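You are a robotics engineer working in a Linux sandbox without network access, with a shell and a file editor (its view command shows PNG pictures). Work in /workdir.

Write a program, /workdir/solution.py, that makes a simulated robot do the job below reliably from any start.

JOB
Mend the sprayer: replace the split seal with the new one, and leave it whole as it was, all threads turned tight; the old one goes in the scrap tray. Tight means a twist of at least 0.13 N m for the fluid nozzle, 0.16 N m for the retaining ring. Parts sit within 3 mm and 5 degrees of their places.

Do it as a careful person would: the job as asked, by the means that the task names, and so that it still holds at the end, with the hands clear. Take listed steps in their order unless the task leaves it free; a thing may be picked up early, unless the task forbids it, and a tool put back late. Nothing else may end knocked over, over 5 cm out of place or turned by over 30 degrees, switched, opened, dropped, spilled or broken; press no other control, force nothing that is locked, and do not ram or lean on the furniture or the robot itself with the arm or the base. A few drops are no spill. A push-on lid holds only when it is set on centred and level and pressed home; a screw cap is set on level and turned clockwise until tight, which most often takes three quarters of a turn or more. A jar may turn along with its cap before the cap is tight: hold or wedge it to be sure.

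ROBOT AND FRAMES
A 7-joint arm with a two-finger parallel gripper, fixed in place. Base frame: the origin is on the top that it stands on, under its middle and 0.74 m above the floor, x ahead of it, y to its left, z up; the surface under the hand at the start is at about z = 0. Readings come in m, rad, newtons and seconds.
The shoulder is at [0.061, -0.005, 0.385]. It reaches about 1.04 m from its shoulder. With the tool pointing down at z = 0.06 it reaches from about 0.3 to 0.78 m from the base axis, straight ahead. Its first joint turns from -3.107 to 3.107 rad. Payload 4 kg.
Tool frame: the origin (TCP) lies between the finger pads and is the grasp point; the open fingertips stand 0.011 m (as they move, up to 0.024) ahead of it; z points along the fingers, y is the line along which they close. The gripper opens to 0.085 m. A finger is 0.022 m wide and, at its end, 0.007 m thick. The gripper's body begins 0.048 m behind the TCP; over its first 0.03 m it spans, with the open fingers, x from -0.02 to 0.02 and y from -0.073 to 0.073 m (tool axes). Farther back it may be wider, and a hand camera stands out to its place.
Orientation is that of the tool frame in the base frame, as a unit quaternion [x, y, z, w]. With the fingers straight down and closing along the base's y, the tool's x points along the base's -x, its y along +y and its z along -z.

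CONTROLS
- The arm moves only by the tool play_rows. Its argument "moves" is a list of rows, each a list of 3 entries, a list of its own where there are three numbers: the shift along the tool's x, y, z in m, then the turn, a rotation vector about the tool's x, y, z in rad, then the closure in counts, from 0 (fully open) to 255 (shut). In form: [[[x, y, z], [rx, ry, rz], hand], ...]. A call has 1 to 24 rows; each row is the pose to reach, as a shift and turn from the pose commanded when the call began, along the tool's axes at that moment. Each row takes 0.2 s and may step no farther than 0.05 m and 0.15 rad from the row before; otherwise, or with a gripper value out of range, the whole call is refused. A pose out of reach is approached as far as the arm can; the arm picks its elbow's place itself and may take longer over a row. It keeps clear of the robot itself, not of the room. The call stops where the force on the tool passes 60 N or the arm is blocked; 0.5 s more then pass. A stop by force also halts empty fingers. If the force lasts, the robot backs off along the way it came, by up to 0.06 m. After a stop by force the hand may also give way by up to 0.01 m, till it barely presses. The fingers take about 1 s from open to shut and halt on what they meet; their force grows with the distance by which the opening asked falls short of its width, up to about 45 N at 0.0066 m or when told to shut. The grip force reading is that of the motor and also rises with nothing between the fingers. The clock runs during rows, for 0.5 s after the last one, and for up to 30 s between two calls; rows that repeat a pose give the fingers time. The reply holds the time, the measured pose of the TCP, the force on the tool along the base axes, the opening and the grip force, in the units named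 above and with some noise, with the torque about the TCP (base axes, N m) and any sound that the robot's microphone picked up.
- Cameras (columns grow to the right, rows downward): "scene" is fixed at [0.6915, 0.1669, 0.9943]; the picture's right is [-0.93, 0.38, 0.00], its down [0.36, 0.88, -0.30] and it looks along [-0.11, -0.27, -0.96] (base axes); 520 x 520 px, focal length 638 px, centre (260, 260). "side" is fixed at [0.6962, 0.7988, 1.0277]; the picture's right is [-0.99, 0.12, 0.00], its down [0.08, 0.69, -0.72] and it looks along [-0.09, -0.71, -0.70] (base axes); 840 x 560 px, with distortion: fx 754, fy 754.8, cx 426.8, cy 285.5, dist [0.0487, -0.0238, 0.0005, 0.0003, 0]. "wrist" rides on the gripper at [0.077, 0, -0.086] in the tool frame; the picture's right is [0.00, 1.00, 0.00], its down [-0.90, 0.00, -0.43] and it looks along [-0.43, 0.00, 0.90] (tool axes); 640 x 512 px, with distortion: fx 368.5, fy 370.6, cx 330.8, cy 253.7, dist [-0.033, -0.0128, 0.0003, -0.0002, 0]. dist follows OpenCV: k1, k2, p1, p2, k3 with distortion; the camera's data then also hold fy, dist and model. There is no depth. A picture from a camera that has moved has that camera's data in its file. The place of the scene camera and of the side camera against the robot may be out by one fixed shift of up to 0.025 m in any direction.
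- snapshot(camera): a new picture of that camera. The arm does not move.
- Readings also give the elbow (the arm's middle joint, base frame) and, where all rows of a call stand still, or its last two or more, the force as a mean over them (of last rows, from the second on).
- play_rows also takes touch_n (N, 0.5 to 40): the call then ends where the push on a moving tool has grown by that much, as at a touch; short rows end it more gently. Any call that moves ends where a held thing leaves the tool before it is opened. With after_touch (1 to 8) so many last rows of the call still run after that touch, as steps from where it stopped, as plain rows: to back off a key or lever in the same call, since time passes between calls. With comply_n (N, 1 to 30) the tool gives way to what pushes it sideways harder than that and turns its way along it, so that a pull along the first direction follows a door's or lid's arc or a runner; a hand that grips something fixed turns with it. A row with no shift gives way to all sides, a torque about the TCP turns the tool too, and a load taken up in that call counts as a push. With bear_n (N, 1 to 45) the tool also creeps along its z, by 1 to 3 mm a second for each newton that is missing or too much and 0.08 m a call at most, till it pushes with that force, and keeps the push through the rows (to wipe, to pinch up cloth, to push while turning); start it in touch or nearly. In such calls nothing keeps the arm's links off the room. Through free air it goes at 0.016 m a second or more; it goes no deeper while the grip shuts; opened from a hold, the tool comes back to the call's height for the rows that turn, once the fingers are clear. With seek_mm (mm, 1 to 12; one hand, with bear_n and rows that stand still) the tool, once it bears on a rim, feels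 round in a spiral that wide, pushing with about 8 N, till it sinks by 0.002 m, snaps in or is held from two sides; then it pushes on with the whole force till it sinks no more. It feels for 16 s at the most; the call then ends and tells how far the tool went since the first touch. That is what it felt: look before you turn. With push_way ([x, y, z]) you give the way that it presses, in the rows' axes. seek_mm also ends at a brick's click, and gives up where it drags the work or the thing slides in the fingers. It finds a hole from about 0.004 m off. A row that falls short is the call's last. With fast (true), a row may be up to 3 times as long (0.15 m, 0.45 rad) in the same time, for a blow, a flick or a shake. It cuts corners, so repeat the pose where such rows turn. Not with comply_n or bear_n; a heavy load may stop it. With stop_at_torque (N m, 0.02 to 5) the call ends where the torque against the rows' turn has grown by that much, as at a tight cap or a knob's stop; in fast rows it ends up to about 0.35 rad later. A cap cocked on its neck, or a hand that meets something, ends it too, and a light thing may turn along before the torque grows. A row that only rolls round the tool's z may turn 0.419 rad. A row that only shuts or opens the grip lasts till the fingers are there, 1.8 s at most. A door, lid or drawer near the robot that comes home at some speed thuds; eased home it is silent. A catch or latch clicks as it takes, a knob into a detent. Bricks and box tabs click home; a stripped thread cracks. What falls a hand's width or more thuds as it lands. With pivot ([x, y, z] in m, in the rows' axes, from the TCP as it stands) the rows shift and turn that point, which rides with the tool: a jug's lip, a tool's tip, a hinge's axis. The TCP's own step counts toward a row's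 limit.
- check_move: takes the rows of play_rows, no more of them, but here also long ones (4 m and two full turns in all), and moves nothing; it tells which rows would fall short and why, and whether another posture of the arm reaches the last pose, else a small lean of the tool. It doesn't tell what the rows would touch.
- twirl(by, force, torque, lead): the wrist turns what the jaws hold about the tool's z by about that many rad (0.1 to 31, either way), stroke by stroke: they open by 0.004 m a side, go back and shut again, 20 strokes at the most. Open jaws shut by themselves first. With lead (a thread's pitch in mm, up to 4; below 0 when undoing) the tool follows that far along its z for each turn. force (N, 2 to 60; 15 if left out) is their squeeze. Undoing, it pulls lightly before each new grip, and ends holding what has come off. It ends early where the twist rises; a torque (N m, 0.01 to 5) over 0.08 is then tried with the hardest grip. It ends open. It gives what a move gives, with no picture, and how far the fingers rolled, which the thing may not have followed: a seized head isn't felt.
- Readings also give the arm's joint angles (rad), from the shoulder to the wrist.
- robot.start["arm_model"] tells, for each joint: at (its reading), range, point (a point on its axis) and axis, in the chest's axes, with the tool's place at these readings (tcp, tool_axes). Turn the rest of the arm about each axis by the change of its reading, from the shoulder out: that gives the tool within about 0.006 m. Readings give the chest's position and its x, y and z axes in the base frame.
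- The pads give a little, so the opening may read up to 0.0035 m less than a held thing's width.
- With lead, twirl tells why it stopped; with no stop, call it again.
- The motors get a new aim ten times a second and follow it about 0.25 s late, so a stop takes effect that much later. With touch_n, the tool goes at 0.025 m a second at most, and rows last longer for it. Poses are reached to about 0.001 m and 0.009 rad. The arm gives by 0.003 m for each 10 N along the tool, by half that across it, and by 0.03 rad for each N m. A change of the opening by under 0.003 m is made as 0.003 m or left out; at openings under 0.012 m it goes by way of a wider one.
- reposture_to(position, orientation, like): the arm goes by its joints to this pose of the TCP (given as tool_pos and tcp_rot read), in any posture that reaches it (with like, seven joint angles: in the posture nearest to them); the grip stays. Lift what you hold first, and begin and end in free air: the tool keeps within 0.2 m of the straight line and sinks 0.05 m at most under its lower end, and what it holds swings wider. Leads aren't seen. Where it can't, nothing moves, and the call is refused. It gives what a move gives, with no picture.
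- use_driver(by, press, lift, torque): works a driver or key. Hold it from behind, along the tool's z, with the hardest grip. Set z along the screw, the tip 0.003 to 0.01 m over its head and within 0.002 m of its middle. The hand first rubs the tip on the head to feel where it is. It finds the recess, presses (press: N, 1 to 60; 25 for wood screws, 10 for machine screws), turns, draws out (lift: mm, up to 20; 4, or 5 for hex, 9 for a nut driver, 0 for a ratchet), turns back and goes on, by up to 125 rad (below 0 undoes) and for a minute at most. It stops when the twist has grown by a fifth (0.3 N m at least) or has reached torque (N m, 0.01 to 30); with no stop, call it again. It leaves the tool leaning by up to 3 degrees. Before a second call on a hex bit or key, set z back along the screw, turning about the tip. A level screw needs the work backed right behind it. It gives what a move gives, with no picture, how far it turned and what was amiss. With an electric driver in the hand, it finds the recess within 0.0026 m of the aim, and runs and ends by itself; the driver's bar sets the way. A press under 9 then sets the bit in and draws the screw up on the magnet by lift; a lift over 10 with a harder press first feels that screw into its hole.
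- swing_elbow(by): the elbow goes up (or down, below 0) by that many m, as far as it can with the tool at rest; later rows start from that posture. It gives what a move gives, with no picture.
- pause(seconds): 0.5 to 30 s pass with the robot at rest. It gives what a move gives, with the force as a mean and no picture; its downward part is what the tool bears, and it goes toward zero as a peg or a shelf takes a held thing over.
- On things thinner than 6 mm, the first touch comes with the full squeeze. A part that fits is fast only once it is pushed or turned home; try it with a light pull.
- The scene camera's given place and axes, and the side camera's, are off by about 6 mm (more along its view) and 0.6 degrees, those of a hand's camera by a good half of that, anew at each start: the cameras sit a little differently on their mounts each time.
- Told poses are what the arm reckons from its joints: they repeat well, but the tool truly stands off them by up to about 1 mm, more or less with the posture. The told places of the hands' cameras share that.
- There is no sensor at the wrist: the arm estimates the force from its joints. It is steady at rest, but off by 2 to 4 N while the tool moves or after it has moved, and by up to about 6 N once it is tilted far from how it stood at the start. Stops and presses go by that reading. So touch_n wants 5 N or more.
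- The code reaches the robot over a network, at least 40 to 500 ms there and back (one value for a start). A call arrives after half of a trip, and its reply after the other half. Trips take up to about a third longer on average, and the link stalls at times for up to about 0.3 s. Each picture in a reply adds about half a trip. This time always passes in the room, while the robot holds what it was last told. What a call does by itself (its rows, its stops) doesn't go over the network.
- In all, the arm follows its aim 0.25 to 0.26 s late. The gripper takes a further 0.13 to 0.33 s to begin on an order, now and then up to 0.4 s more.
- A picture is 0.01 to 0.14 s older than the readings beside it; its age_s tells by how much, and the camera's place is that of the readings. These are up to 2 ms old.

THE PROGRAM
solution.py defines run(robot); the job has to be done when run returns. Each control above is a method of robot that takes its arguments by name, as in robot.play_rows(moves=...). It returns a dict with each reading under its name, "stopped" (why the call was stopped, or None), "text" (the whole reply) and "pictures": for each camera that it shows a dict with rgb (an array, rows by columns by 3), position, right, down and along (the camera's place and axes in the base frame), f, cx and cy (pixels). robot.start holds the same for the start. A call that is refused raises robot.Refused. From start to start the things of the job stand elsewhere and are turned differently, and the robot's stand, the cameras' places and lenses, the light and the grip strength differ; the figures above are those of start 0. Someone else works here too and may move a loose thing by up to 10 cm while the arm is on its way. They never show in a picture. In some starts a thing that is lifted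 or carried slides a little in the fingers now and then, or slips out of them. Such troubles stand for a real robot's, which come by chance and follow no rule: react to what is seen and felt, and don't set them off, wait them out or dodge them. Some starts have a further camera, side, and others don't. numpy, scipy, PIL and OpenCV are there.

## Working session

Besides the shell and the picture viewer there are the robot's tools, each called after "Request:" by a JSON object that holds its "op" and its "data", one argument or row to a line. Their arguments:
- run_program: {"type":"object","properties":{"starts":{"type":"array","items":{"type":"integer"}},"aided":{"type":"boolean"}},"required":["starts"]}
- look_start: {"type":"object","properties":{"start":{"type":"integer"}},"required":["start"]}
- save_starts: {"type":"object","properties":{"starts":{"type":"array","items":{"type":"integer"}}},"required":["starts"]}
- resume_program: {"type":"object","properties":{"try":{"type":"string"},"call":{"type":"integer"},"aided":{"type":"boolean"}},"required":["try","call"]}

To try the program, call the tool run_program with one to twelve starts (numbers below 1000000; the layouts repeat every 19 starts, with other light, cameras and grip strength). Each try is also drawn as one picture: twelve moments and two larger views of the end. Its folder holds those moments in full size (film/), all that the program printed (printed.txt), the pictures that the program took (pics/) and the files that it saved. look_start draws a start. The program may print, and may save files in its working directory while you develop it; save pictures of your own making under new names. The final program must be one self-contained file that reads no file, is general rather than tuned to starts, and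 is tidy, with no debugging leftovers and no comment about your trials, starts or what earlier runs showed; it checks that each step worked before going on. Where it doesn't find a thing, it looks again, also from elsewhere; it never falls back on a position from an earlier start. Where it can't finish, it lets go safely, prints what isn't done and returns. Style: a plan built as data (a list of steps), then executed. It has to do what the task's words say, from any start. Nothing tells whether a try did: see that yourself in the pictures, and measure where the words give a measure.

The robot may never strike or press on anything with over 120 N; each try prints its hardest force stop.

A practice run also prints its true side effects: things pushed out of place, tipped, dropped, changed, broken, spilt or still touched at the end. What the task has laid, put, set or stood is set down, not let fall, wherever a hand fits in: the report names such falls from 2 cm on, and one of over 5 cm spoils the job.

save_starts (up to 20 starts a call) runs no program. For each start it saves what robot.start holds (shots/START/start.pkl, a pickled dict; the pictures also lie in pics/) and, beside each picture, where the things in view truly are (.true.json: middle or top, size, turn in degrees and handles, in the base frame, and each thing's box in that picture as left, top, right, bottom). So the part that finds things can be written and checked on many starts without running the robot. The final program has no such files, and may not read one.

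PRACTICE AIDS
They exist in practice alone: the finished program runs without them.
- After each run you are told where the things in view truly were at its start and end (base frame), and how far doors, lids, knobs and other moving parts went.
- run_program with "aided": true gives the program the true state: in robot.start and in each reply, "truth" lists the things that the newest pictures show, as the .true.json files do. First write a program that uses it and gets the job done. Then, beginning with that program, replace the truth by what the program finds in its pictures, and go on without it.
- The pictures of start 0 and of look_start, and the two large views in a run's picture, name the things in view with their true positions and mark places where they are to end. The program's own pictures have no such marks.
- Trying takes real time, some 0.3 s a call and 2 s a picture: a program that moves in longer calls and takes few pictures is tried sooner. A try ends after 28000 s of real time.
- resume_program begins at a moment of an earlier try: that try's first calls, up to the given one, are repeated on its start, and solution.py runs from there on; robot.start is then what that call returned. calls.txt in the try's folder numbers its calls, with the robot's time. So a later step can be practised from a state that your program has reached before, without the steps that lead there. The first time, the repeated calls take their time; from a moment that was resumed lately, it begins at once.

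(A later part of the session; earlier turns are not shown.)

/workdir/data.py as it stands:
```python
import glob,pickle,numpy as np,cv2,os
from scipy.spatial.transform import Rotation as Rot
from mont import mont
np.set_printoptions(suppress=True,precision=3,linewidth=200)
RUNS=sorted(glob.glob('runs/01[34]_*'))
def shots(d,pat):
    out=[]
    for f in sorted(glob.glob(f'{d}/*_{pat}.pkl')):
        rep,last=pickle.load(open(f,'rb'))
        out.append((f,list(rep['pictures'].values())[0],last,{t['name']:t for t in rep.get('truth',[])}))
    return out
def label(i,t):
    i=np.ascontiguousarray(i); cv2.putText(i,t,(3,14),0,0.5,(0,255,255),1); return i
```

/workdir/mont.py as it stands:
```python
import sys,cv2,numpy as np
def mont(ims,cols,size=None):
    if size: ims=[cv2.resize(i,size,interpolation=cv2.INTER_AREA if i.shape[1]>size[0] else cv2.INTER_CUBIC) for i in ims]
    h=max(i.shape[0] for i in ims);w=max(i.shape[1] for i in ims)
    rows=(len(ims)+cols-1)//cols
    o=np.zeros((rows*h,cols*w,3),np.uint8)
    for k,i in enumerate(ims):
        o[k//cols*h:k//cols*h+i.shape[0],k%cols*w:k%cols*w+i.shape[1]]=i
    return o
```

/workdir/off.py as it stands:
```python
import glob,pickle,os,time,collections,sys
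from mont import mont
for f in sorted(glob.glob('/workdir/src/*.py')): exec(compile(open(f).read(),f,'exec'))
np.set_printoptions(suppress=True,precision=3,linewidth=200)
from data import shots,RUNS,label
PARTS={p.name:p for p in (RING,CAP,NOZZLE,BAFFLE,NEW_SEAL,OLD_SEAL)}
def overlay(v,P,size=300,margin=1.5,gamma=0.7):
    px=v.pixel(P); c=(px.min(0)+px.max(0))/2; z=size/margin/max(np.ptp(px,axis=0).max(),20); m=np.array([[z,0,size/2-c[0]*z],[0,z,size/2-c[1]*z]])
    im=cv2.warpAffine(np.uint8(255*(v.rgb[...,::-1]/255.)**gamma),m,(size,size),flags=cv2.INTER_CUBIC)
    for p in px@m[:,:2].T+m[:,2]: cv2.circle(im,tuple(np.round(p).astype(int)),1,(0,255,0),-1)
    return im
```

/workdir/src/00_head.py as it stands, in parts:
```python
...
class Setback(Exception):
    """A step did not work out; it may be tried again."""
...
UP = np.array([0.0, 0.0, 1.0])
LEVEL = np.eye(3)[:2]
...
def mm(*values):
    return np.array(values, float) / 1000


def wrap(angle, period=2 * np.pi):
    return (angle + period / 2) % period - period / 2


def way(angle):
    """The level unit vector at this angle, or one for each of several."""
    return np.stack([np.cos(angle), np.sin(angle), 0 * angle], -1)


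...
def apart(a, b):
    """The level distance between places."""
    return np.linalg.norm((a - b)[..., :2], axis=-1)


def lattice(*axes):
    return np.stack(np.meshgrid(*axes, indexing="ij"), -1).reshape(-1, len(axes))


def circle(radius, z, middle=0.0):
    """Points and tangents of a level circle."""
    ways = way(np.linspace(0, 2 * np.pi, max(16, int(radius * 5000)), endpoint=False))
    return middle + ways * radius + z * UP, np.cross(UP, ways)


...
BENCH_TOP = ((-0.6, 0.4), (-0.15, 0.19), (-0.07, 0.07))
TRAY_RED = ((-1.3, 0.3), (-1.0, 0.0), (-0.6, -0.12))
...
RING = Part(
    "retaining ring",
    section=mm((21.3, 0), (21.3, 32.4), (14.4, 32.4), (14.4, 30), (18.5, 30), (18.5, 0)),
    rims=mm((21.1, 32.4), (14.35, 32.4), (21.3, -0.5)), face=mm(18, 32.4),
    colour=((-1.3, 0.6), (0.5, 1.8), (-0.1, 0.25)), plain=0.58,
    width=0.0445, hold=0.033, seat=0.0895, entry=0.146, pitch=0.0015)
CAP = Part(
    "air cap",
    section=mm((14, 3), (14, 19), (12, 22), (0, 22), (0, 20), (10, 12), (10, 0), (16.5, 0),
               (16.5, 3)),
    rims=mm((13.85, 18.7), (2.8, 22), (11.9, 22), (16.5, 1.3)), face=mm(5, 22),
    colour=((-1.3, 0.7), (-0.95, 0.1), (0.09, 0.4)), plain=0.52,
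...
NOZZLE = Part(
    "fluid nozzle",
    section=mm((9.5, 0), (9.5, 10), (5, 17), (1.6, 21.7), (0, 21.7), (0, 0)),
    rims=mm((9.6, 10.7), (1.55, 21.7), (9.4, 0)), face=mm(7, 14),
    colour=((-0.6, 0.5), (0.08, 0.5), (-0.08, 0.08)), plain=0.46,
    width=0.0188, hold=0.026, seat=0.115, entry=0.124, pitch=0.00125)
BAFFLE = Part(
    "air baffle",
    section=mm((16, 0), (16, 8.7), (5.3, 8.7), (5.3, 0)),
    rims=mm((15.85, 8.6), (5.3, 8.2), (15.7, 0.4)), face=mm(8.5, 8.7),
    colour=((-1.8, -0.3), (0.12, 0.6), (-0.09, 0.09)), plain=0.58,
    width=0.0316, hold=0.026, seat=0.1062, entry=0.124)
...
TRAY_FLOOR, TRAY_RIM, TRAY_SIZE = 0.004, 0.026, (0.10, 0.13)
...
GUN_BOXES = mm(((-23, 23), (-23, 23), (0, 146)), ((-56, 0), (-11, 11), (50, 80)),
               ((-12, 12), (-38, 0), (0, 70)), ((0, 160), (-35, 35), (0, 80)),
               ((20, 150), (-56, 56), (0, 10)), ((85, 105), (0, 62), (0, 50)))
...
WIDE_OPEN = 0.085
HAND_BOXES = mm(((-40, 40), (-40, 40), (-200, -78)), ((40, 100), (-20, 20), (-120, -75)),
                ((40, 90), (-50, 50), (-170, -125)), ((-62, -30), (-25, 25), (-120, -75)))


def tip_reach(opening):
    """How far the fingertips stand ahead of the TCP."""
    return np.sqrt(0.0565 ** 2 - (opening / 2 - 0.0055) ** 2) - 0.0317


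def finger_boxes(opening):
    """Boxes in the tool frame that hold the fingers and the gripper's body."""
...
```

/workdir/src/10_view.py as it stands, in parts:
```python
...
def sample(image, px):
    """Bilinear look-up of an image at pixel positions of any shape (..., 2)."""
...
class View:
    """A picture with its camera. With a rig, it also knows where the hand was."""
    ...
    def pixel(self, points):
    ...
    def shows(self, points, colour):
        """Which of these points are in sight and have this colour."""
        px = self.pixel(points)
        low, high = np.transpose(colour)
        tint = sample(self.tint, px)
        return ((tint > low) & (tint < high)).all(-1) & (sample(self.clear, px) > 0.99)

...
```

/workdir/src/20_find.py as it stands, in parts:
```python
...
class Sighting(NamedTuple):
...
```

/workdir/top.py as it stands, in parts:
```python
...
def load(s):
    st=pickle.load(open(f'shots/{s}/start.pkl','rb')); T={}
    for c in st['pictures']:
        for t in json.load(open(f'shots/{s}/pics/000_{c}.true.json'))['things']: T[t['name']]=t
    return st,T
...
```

View /workdir/v/s.png

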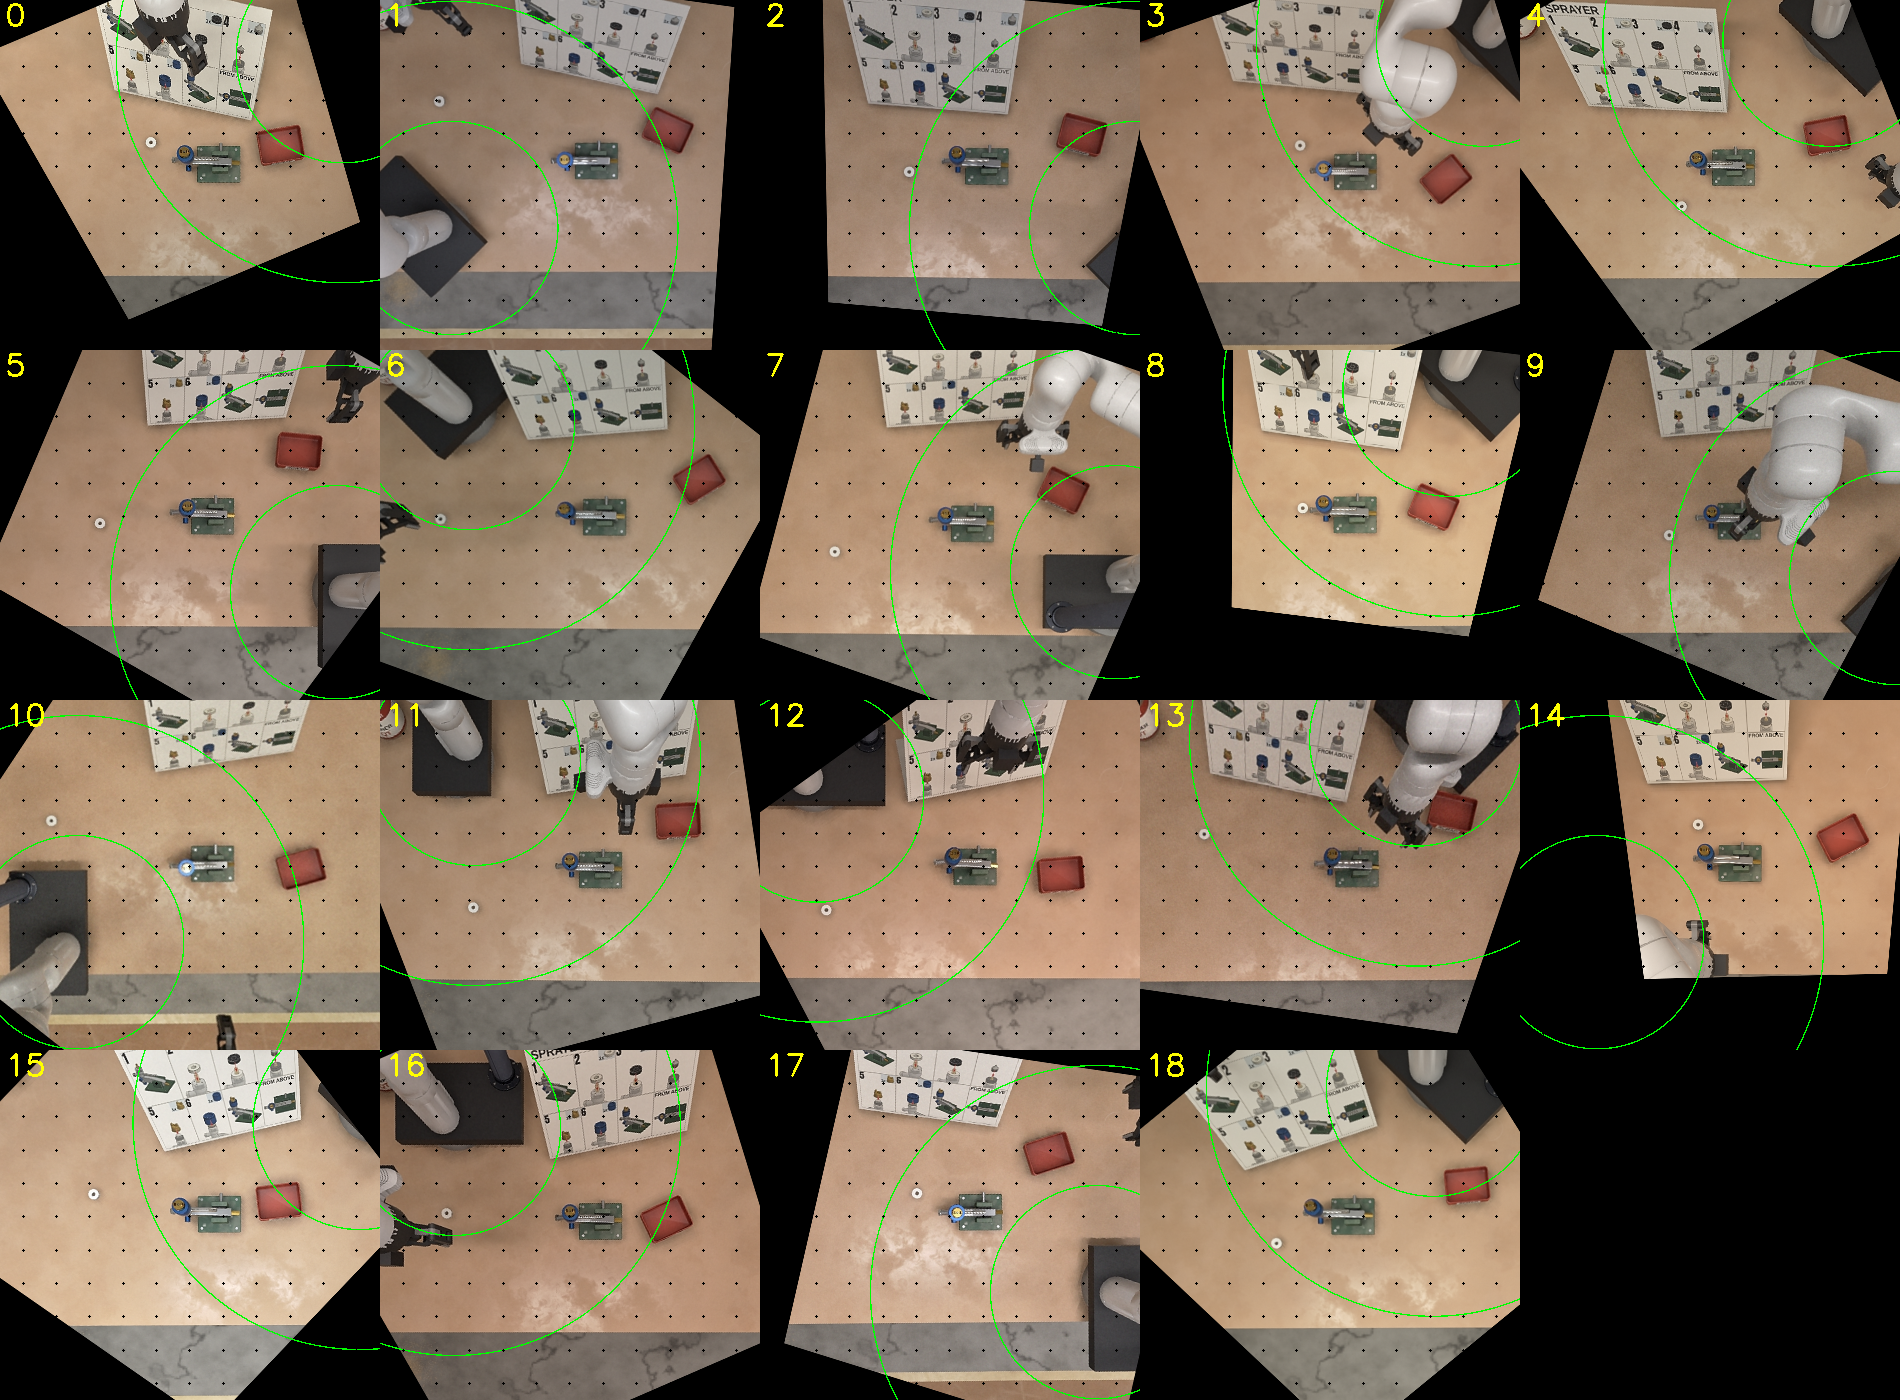

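```bash
cd /workdir && cat > t3.py <<'E'
from off import *
M=pickle.load(open('M3.pkl','rb')); ims=[]
for d in RUNS[:3]:
    rig,gun,tint=M[d]; rig=Rig(*rig)
    for pat,n in (('gun air baffle','air baffle'),('table air baffle','air baffle'),('held air baffle','air baffle'),('gun split seal','split seal'),('held new seal','new seal'),('gun air cap','air cap')):
        s=shots(d,pat)[-1 if pat[0]!='g' else 0]; v=View(s[1],rig,s[2]['width'],tint); c=np.array(s[3][n]['centre'])
        px=v.pixel(c).astype(int); im=v.rgb[max(px[1]-75,0):px[1]+75,px[0]-75:px[0]+75,::-1]
        ims.append(cv2.resize(np.uint8(255*(im/255.)**0.6),(300,300),interpolation=cv2.INTER_CUBIC))
cv2.imwrite('v/s.png',mont(ims,6))
for s in (0,1,5,7,1000):
    st=pickle.load(open(f'shots/{s}/start.pkl','rb')); print(st['chest position'],st['joint angles'],st['tool_pos'],list(st['pictures']))
print(st['arm_model'])
E
python t3.py
```

```text
[0.0001, -0.0001, 0.3848] [0.183, 0.532, 0.864, 1.395, -0.403, 1.395, -2.461] [0.5203, -0.1573, 0.3782] ['scene', 'wrist', 'side']
[-0.0, -0.0003, 0.3849] [0.248, 0.524, -0.408, 1.386, 0.208, 1.276, 2.475] [0.4951, 0.2366, 0.3508] ['scene', 'wrist', 'side']
[-0.0002, 0.0, 0.3847] [-1.176, 0.363, 0.072, 1.637, -0.028, 1.141, -1.888] [0.2081, -0.41, 0.3374] ['scene', 'wrist', 'side']
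[0.0001, -0.0002, 0.3849] [0.859, 0.284, -0.052, 1.56, 0.017, 1.297, 2.232] [0.3214, 0.3294, 0.3945] ['scene', 'wrist', 'side']
[-0.0001, -0.0, 0.3847] [0.712, 0.311, -0.099, 1.669, 0.033, 1.164, 2.321] [0.3526, 0.2951, 0.3521] ['scene', 'wrist', 'side']
{'at': [0.71227, 0.31015, -0.09948, 1.66836, 0.03316, 1.16431, 2.32164], 'range': [[-3.05433, 3.05433], [-2.19911, 2.19911], [-3.05433, 3.05433], [0.03491, 2.53073], [-3.05433, 3.05433], [-2.04204, 2.04204], [-3.05433, 3.05433]], 'point': [[0.06, 0.0, -0.1283], [0.0635, -0.0041, 0.0], [0.1163, 0.0331, 0.2004], [0.1603, 0.0794, 0.4009], [0.2863, 0.2239, 0.3188], [0.3526, 0.2951, 0.2769], [0.3525, 0.2953, 0.1095]], 'axis': [[0.0, 0.0, 1.0], [-0.6535, 0.7569, 0.0], [-0.231, -0.1995, -0.9523], [-0.7219, 0.6913, 0.0303], [-0.6267, -0.6717, 0.395], [-0.7312, 0.6821, -0.0002], [-0.0004, -0.0001, 1.0]], 'slides': [False, False, False, False, False, False, False], 'tcp': [0.3525, 0.2953, -0.0326], 'tool_axes': [[-1.0, -0.0001, -0.0004], [-0.0001, 1.0, 0.0001], [0.0004, 0.0001, -1.0]]}
```

View /workdir/v/s.png

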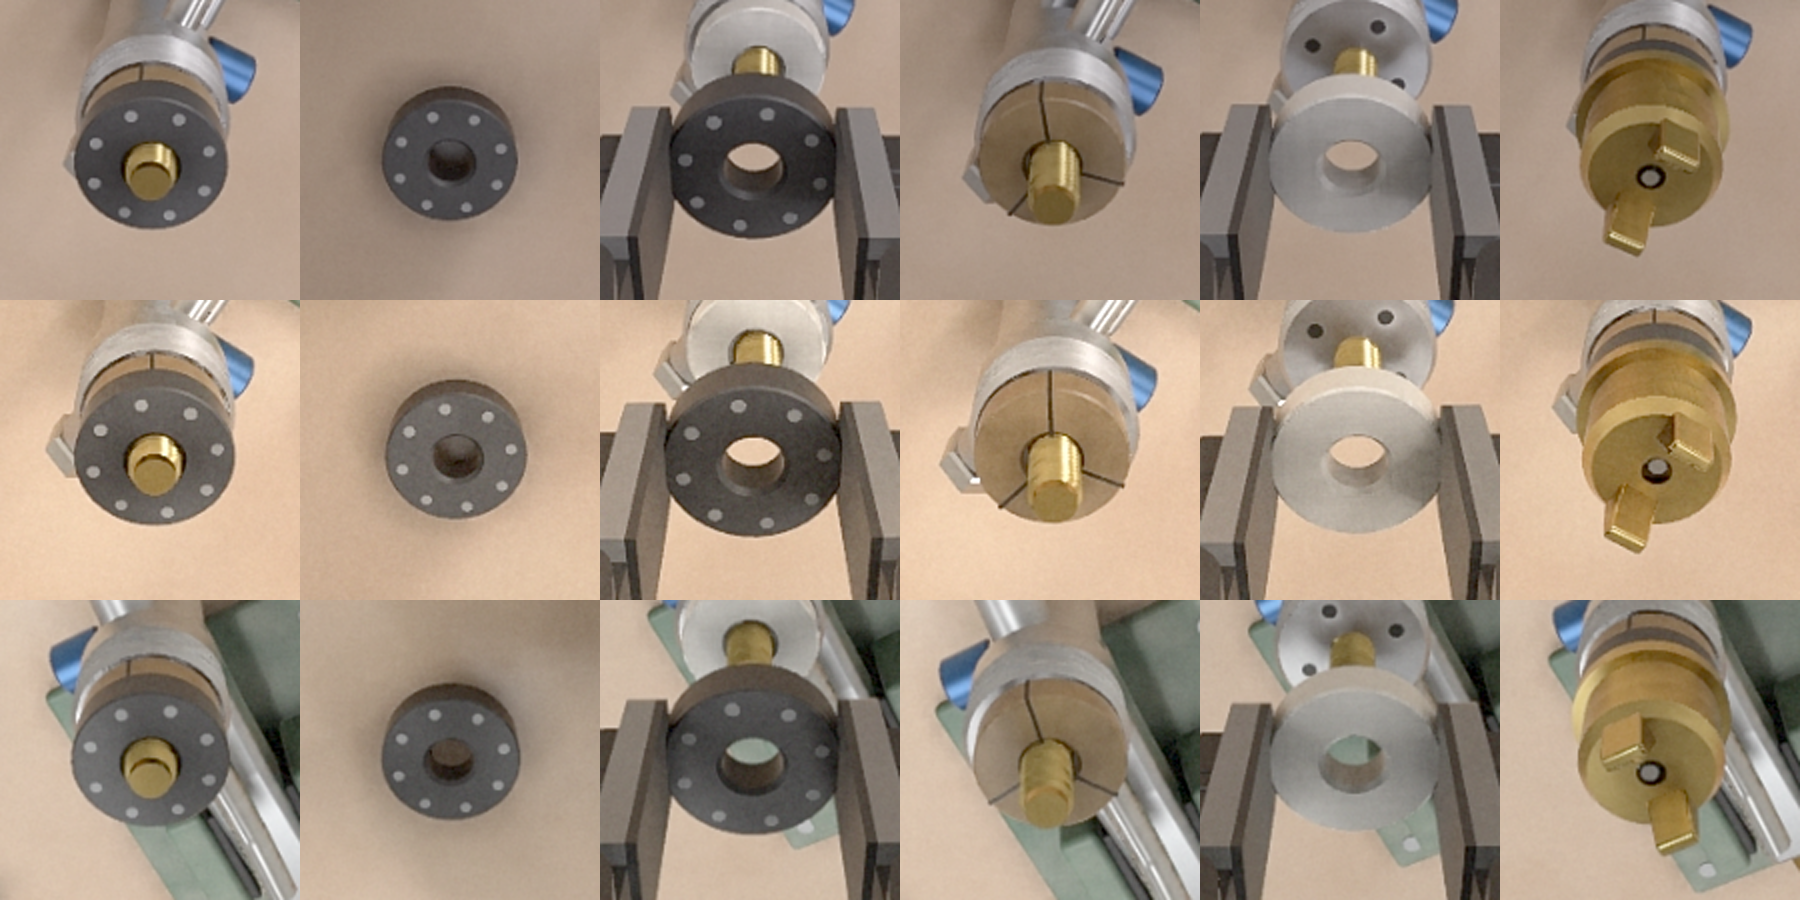

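```bash
cd /workdir && cat > src/30_arm.py <<'E'


# ---------------------------------------------------------------- moving the arm

SHOULDER = np.array([0.06, 0.0, 0.385])
WRIST_TO_TCP, WRIST_REACH = 0.31, (0.258, 0.70)
LOW, HIGH = 0.195, 0.34  # heights of travel: over the gun, and over everything
ROWS, STILL = 22, [[0, 0, 0], [0, 0, 0]]


def bearing(place):
    """The direction from the arm's first axis to a place."""
    return np.arctan2(place[1] - SHOULDER[1], place[0] - SHOULDER[0])


class Pose(NamedTuple):
    """The TCP's place, the direction of the tool's x, and how far the fingers lean that way."""

    place: np.ndarray
    heading: float
    lean: float = 0.0

    @property
    def turn(self):
        return Rot.from_euler("ZXY", [self.heading, np.pi, self.lean])

    def at(self, z):
        return self._replace(place=np.r_[self.place[:2], z])

    def raised(self, by):
        return self.at(self.place[2] + by)

    def within_reach(self):
        """The same pose, shifted toward or away from the arm as far as it needs that."""
        wrist = self.place - self.turn.apply(WRIST_TO_TCP * UP) - SHOULDER
        limits = np.sqrt(np.maximum(np.square(WRIST_REACH) - wrist[2] ** 2, 0.23 ** 2))
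        out = np.hypot(*wrist[:2])
        return self._replace(place=self.place + (np.clip(out, *limits) / out - 1) * wrist[:2] @ LEVEL)


def facing(place, z, roll=0.0):
    """The upright pose at height z over a place, rolled by this much from its bearing."""
    return Pose(place, bearing(place) + roll).at(z)


def arc(start, goal, step):
    """Poses in short steps from one pose to another, round the arm's first axis."""
    first, last = (np.array([apart(pose.place, SHOULDER), bearing(pose.place), pose.place[2],
                             pose.heading, pose.lean]) for pose in (start, goal))
    change = np.abs(last - first)
    length = np.linalg.norm(change[:3] * [1, max(first[0], last[0]), 1])
    count = int(max(length / step, np.hypot(*change[3:]) / 0.13)) + 1
    return [Pose(SHOULDER + out * way(angle), heading, lean).at(z)
            for out, angle, z, heading, lean in np.linspace(first, last, count + 1)[1:]]


class Arm:
    """The robot's controls, with moves in the base frame."""

    def __init__(self, robot):
        self.robot, self.reading, self.closure = robot, robot.start, 0

    @property
    def opening(self):
        return self.reading["width"]

    @property
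    def pose(self):
        place = np.array(self.reading["tool_pos"])
        _, y, z = Rot.from_quat(self.reading["tcp_rot"]).as_matrix().T
        roughly = bearing(place) + self.reading["joint angles"][6]
        heading = roughly + wrap(np.arctan2(y[0], -y[1]) - roughly)
        return Pose(place, heading, np.arctan2(z @ way(heading), -z[2]))

    def call(self, control, may_stop=False, **arguments):
        """Use a control; returns why it stopped early, where that is allowed."""
        try:
            self.reading = getattr(self.robot, control)(**arguments)
        except self.robot.Refused as refusal:
            raise Setback(f"the robot refused: {refusal}") from refusal
        stopped = self.reading["stopped"]
        if stopped and (not may_stop or "left the tool" in stopped):
            raise Setback(stopped)
        return stopped

    def play(self, rows, **guards):
        moves = [[np.asarray(shift).tolist(), np.asarray(turn).tolist(), self.closure]
                 for shift, turn in rows]
        return self.call("play_rows", bool(guards), moves=moves, **guards)

    def move(self, goal, step=0.04, **guards):
        """Move to a pose; returns whether a guard ended the move."""
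        for _ in range(8):
            start, back = self.pose, Rot.from_quat(self.reading["tcp_rot"]).inv()
            poses = arc(start, goal, step)
            rows = [(back.apply(pose.place - start.place), (back * pose.turn).as_rotvec())
                    for pose in poses[:ROWS]]
            if self.play(rows + rows[-1:], **guards):
                return True
            miss = np.linalg.norm(self.pose.place - goal.place)
            if len(poses) <= ROWS and (guards or miss < 0.004):
                return False
        raise Setback("the arm can't get to a pose")

    def settle(self, goal):
        """Move to a pose as exactly as the arm can."""
        for _ in range(4):
            self.move(goal)
            tilt = (Rot.from_quat(self.reading["tcp_rot"]).inv() * goal.turn).magnitude()
            if np.linalg.norm(self.pose.place - goal.place) < 0.00025 and tilt < 0.005:
                return

    def rise(self, z):
        """Go straight up to this height, and as it needs, nearer the middle of the reach."""
        for pose in (self.pose.at(min(z, LOW)), self.pose.at(z).within_reach()):
            if pose.place[2] > self.pose.place[2] + 0.004:
                self.move(pose, 0.025)

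    def lower(self, goal, step=0.002):
        """Go down to a pose till something is touched; returns how far above it that was."""
        self.move(goal, step, touch_n=6)
        return self.pose.place[2] - goal.place[2]

    def roll(self, angle, pitch=0.0, **guards):
        """Roll clockwise about the fingers' axis, following a thread of this pitch."""
        angles = np.linspace(0, angle, int(abs(angle) / 0.39) + 2)[1:]
        return self.play([(a * pitch / (2 * np.pi) * UP, a * UP) for a in angles], **guards)

    def open(self, width=WIDE_OPEN):
        self.closure = int(np.clip(255 * (1 - width / WIDE_OPEN), 0, 255))
        self.call("play_rows", True, moves=[STILL + [self.closure]])

    def squeeze(self):
        self.open(0.0)

    def holds(self, width):
        return self.closure == 255 and abs(self.opening - width) < 0.0025

    def straighten(self):
        """Bring the elbow up over the line from the shoulder to the tool."""
        pose = facing(self.pose.place, max(self.pose.place[2], 0.39)).within_reach()
        self.rise(pose.place[2])
        self.call("reposture_to", position=pose.place.tolist(),
                  orientation=pose.turn.as_quat().tolist(),
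                  like=[float(pose.heading), 0.6, 0, 1.3, 0, 1.24, 0])

    def raise_elbow(self):
        if abs(self.reading["joint angles"][2]) > 0.25:
            self.call("swing_elbow", True, by=0.3)

    def picture(self, camera="wrist"):
        return self.robot.snapshot(camera=camera)["pictures"][camera]
E
cat > src/40_bench.py <<'E'


# ---------------------------------------------------------------- what stands where

TRAY = "scrap tray"
CELL, TALL = 0.01, 0.28  # of the bench's map; the height allowed for what isn't known
LEANS = np.radians([0, -8, 8, -16, 16, -24, 24, 32, 40, 48])
ROLLS = np.radians(np.arange(-150, 151, 15))


def hand_points(opening):
    """Points all through the hand and wrist, in the tool frame."""
    return np.concatenate([lattice(*[np.linspace(*span, 5) for span in box])
                           for box in np.r_[finger_boxes(opening), HAND_BOXES]])


def grasp_pose(part, place, heading, lean=0.0):
    """The pose in which the lowest bit of the pads holds a part that stands at this place."""
    turn, tip = Pose(place, heading, lean).turn, tip_reach(part.width)
    contact = turn.apply([-0.007 * np.clip(lean / 0.3, -1, 1), 0, tip - 0.004])
    depth = tip * np.cos(lean) + 0.011 * abs(np.sin(lean))
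    return Pose(place - contact, heading, lean).at(place[2] + part.hold - tip + depth)


class Bench:
    """The gun, the last known places of the loose things, and a map of the bare bench top."""

    def __init__(self, gun):
        self.gun, self.level, self.places = gun, gun.place[2], {}
        self.cells = lattice(np.arange(-0.3, 1.2, CELL), np.arange(-1.1, 1.1, CELL), self.level)
        self.cells = self.cells.reshape(-1, round(2.2 / CELL), 3)
        self.bare = np.zeros(self.cells.shape[:2], bool)
        self.low = self.gun_clearance(self.cells) < 0.02

    def seat(self, part):
        return self.gun.place + part.seat * UP

    def learn(self, view):
        """Add to the map what a view from high up shows."""
        def patches(colour):
            shown = np.uint8(view.shows(self.cells, colour))
            return cv2.morphologyEx(shown, cv2.MORPH_OPEN, np.ones((3, 3))) > 0

        self.bare |= patches(BENCH_TOP)
        self.low |= patches(TRAY_RED)
        tall = cv2.morphologyEx(np.uint8(~self.bare & ~self.low), cv2.MORPH_OPEN, np.ones((9, 9)))
        self.to_tall = CELL * np.float32(distance_transform_edt(tall == 0)
                                         - distance_transform_edt(tall))
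        self.to_cover = CELL * np.float32(distance_transform_edt(self.bare))

    def read(self, layer, points):
        return sample(layer, (points - self.cells[0, 0])[..., [1, 0]] / CELL)

    def gun_clearance(self, points):
        x, y, z = np.moveaxis((points - self.gun.place) @ self.gun.turn.as_matrix(), -1, 0)
        return np.min([np.max([x0 - x, x - x1, y0 - y, y - y1, z - top], 0)
                       for (x0, x1), (y0, y1), (_, top) in GUN_BOXES], 0)

    def loose_clearance(self, points, but):
        """The distance of points from the loose things other than these."""
        gaps = [np.ones(points.shape[:-1])]
        for thing, place in self.places.items():
            radius, height = (0.08, TRAY_RIM) if thing is TRAY else thing.section.max(0)
            if thing not in but:
                gaps.append(np.maximum(apart(points, place) - radius,
                                       points[..., 2] - place[2] - height))
        return np.min(gaps, 0)

    def tall_clearance(self, points):
        return np.maximum(self.read(self.to_tall, points), points[..., 2] - TALL)

    def is_taken(self, place, part):
        """Whether something other than this part is known to be at a place."""
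        others = self.loose_clearance(place, but=(part, TRAY))
        return min(self.gun_clearance(place), others) < 0.005

    def is_open(self, start, goal):
        """Whether the way between two poses leads past all that is tall."""
        points = hand_points(WIDE_OPEN)[::3]
        return all(self.tall_clearance(pose.place + pose.turn.apply(points)).min() > 0.015
                   for pose in arc(start, goal, 0.03))

    def approach(self, part, place, leans=LEANS, but=()):
        """The cost and pose of the best way to hold a part at a place, coming from above."""
        points, choices = hand_points(part.width + 0.02), []
        for lean, roll in itertools.product(leans, ROLLS):
            pose = grasp_pose(part, place, bearing(place) + roll, lean)
            if all(apart(each.within_reach().place, pose.place) < 1e-6
                   for each in (pose, pose.at(LOW))):
                hand = pose.place + pose.turn.apply(points)
                gap = min(self.gun_clearance(hand).min(),
                          self.loose_clearance(hand, (part, *but)).min())
                cramp = max(0.015 - gap, 0) + 0.2 * max(0.03 - self.tall_clearance(hand).min(), 0)
                awkward = 0.1 * abs(roll) + (0.5 + abs(lean) * (1 + abs(roll))) * (lean != 0)
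                if gap > 0:
                    choices.append((150 * cramp + awkward, pose))
        return min(choices, key=lambda choice: choice[0], default=(np.inf, None))

    def free_spot(self, part, lean=0.0):
        """A bare place near the gun with room all round, and the pose to put a part there."""
        spots = self.cells[::2, ::2].reshape(-1, 3)
        out = apart(spots, SHOULDER)
        lacks = [0.04 - self.read(self.to_cover, spots), 0.13 - self.read(self.to_tall, spots),
                 0.075 - self.gun_clearance(spots), 0.075 - self.loose_clearance(spots, (part,)),
                 0.34 - out, out - 0.63]
        costs = apart(spots, self.gun.place) + 8 * np.maximum(lacks, 0).sum(0)
        best = [k for k in np.argsort(costs)[:30 if lean else 3]]
        choices = [(*self.approach(part, spots[k], [lean]), k) for k in best]
        cost, pose, k = min(choices, key=lambda choice: choice[0] + 5 * costs[choice[2]])
        if pose is None:
            raise Setback(f"there is no room to put the {part.name} down")
        return spots[k], pose
E
python - <<'E'
import re
s=open('/workdir/src/00_head.py').read()
s=s.replace("""HAND_BOXES = mm(((-40, 40), (-40, 40), (-200, -78)), ((40, 100), (-20, 20), (-120, -75)),
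                ((40, 90), (-50, 50), (-170, -125)), ((-62, -30), (-25, 25), (-120, -75)))""","""HAND_BOXES = mm(((-40, 40), (-40, 40), (-200, -78)), ((40, 100), (-20, 20), (-120, -75)),
                ((40, 90), (-50, 50), (-170, -125)), ((-62, -30), (-25, 25), (-120, -75)),
                ((-48, 48), (-55, 55), (-350, -200)))""")
open('/workdir/src/00_head.py','w').write(s)
E
cat > t4.py <<'E'
from off import *
M=pickle.load(open('M3.pkl','rb')); ims=[]
for d in RUNS:
    rig,gun,tint=M[d]; rig=Rig(*rig); gun=Sighting(*gun); B=Bench(gun); t=time.time()
    for s in shots(d,'over')+shots(d,'cal'): B.learn(View(s[1],rig,0.085,tint))
    im=np.zeros(B.bare.shape+(3,),np.uint8); im[B.bare]=(120,160,200); im[B.low]=(0,120,0); im[B.to_tall<0]=(90,0,0)
    im=cv2.resize(im,None,fx=2,fy=2,interpolation=cv2.INTER_NEAREST)
    px=lambda p:tuple(np.int32((p-B.cells[0,0])[[1,0]]/CELL*2+1))
    cv2.circle(im,px(SHOULDER),4,(255,255,255),-1)
    for p in (RING,CAP,NOZZLE,BAFFLE):
        c,pose=B.free_spot(p); B.places[p]=c; cv2.circle(im,px(c),3,(0,0,255),-1)
    ims.append(label(im[20:240,40:400],d[9:])); print(d,time.time()-t)
cv2.imwrite('v/s.png',mont(ims,5))
E
python t4.py
```

```text
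runs/013_start1 0.20306086540222168
runs/013_start10 0.21024489402770996
runs/013_start17 0.2156662940979004
runs/013_start4 0.22410249710083008
runs/013_start6 0.21019577980041504
runs/013_start9 0.21362805366516113
runs/014_start19 0.21280455589294434
runs/014_start20 0.22675657272338867
runs/014_start21 0.2615842819213867
runs/014_start22 0.23853182792663574
runs/014_start23 0.2263789176940918
runs/014_start25 0.2317967414855957
runs/014_start28 0.22519969940185547
runs/014_start29 0.22955012321472168
runs/014_start30 0.23754525184631348
runs/014_start36 0.24233365058898926
runs/014_start37 0.24274826049804688
runs/014_start38 0.23499298095703125
```

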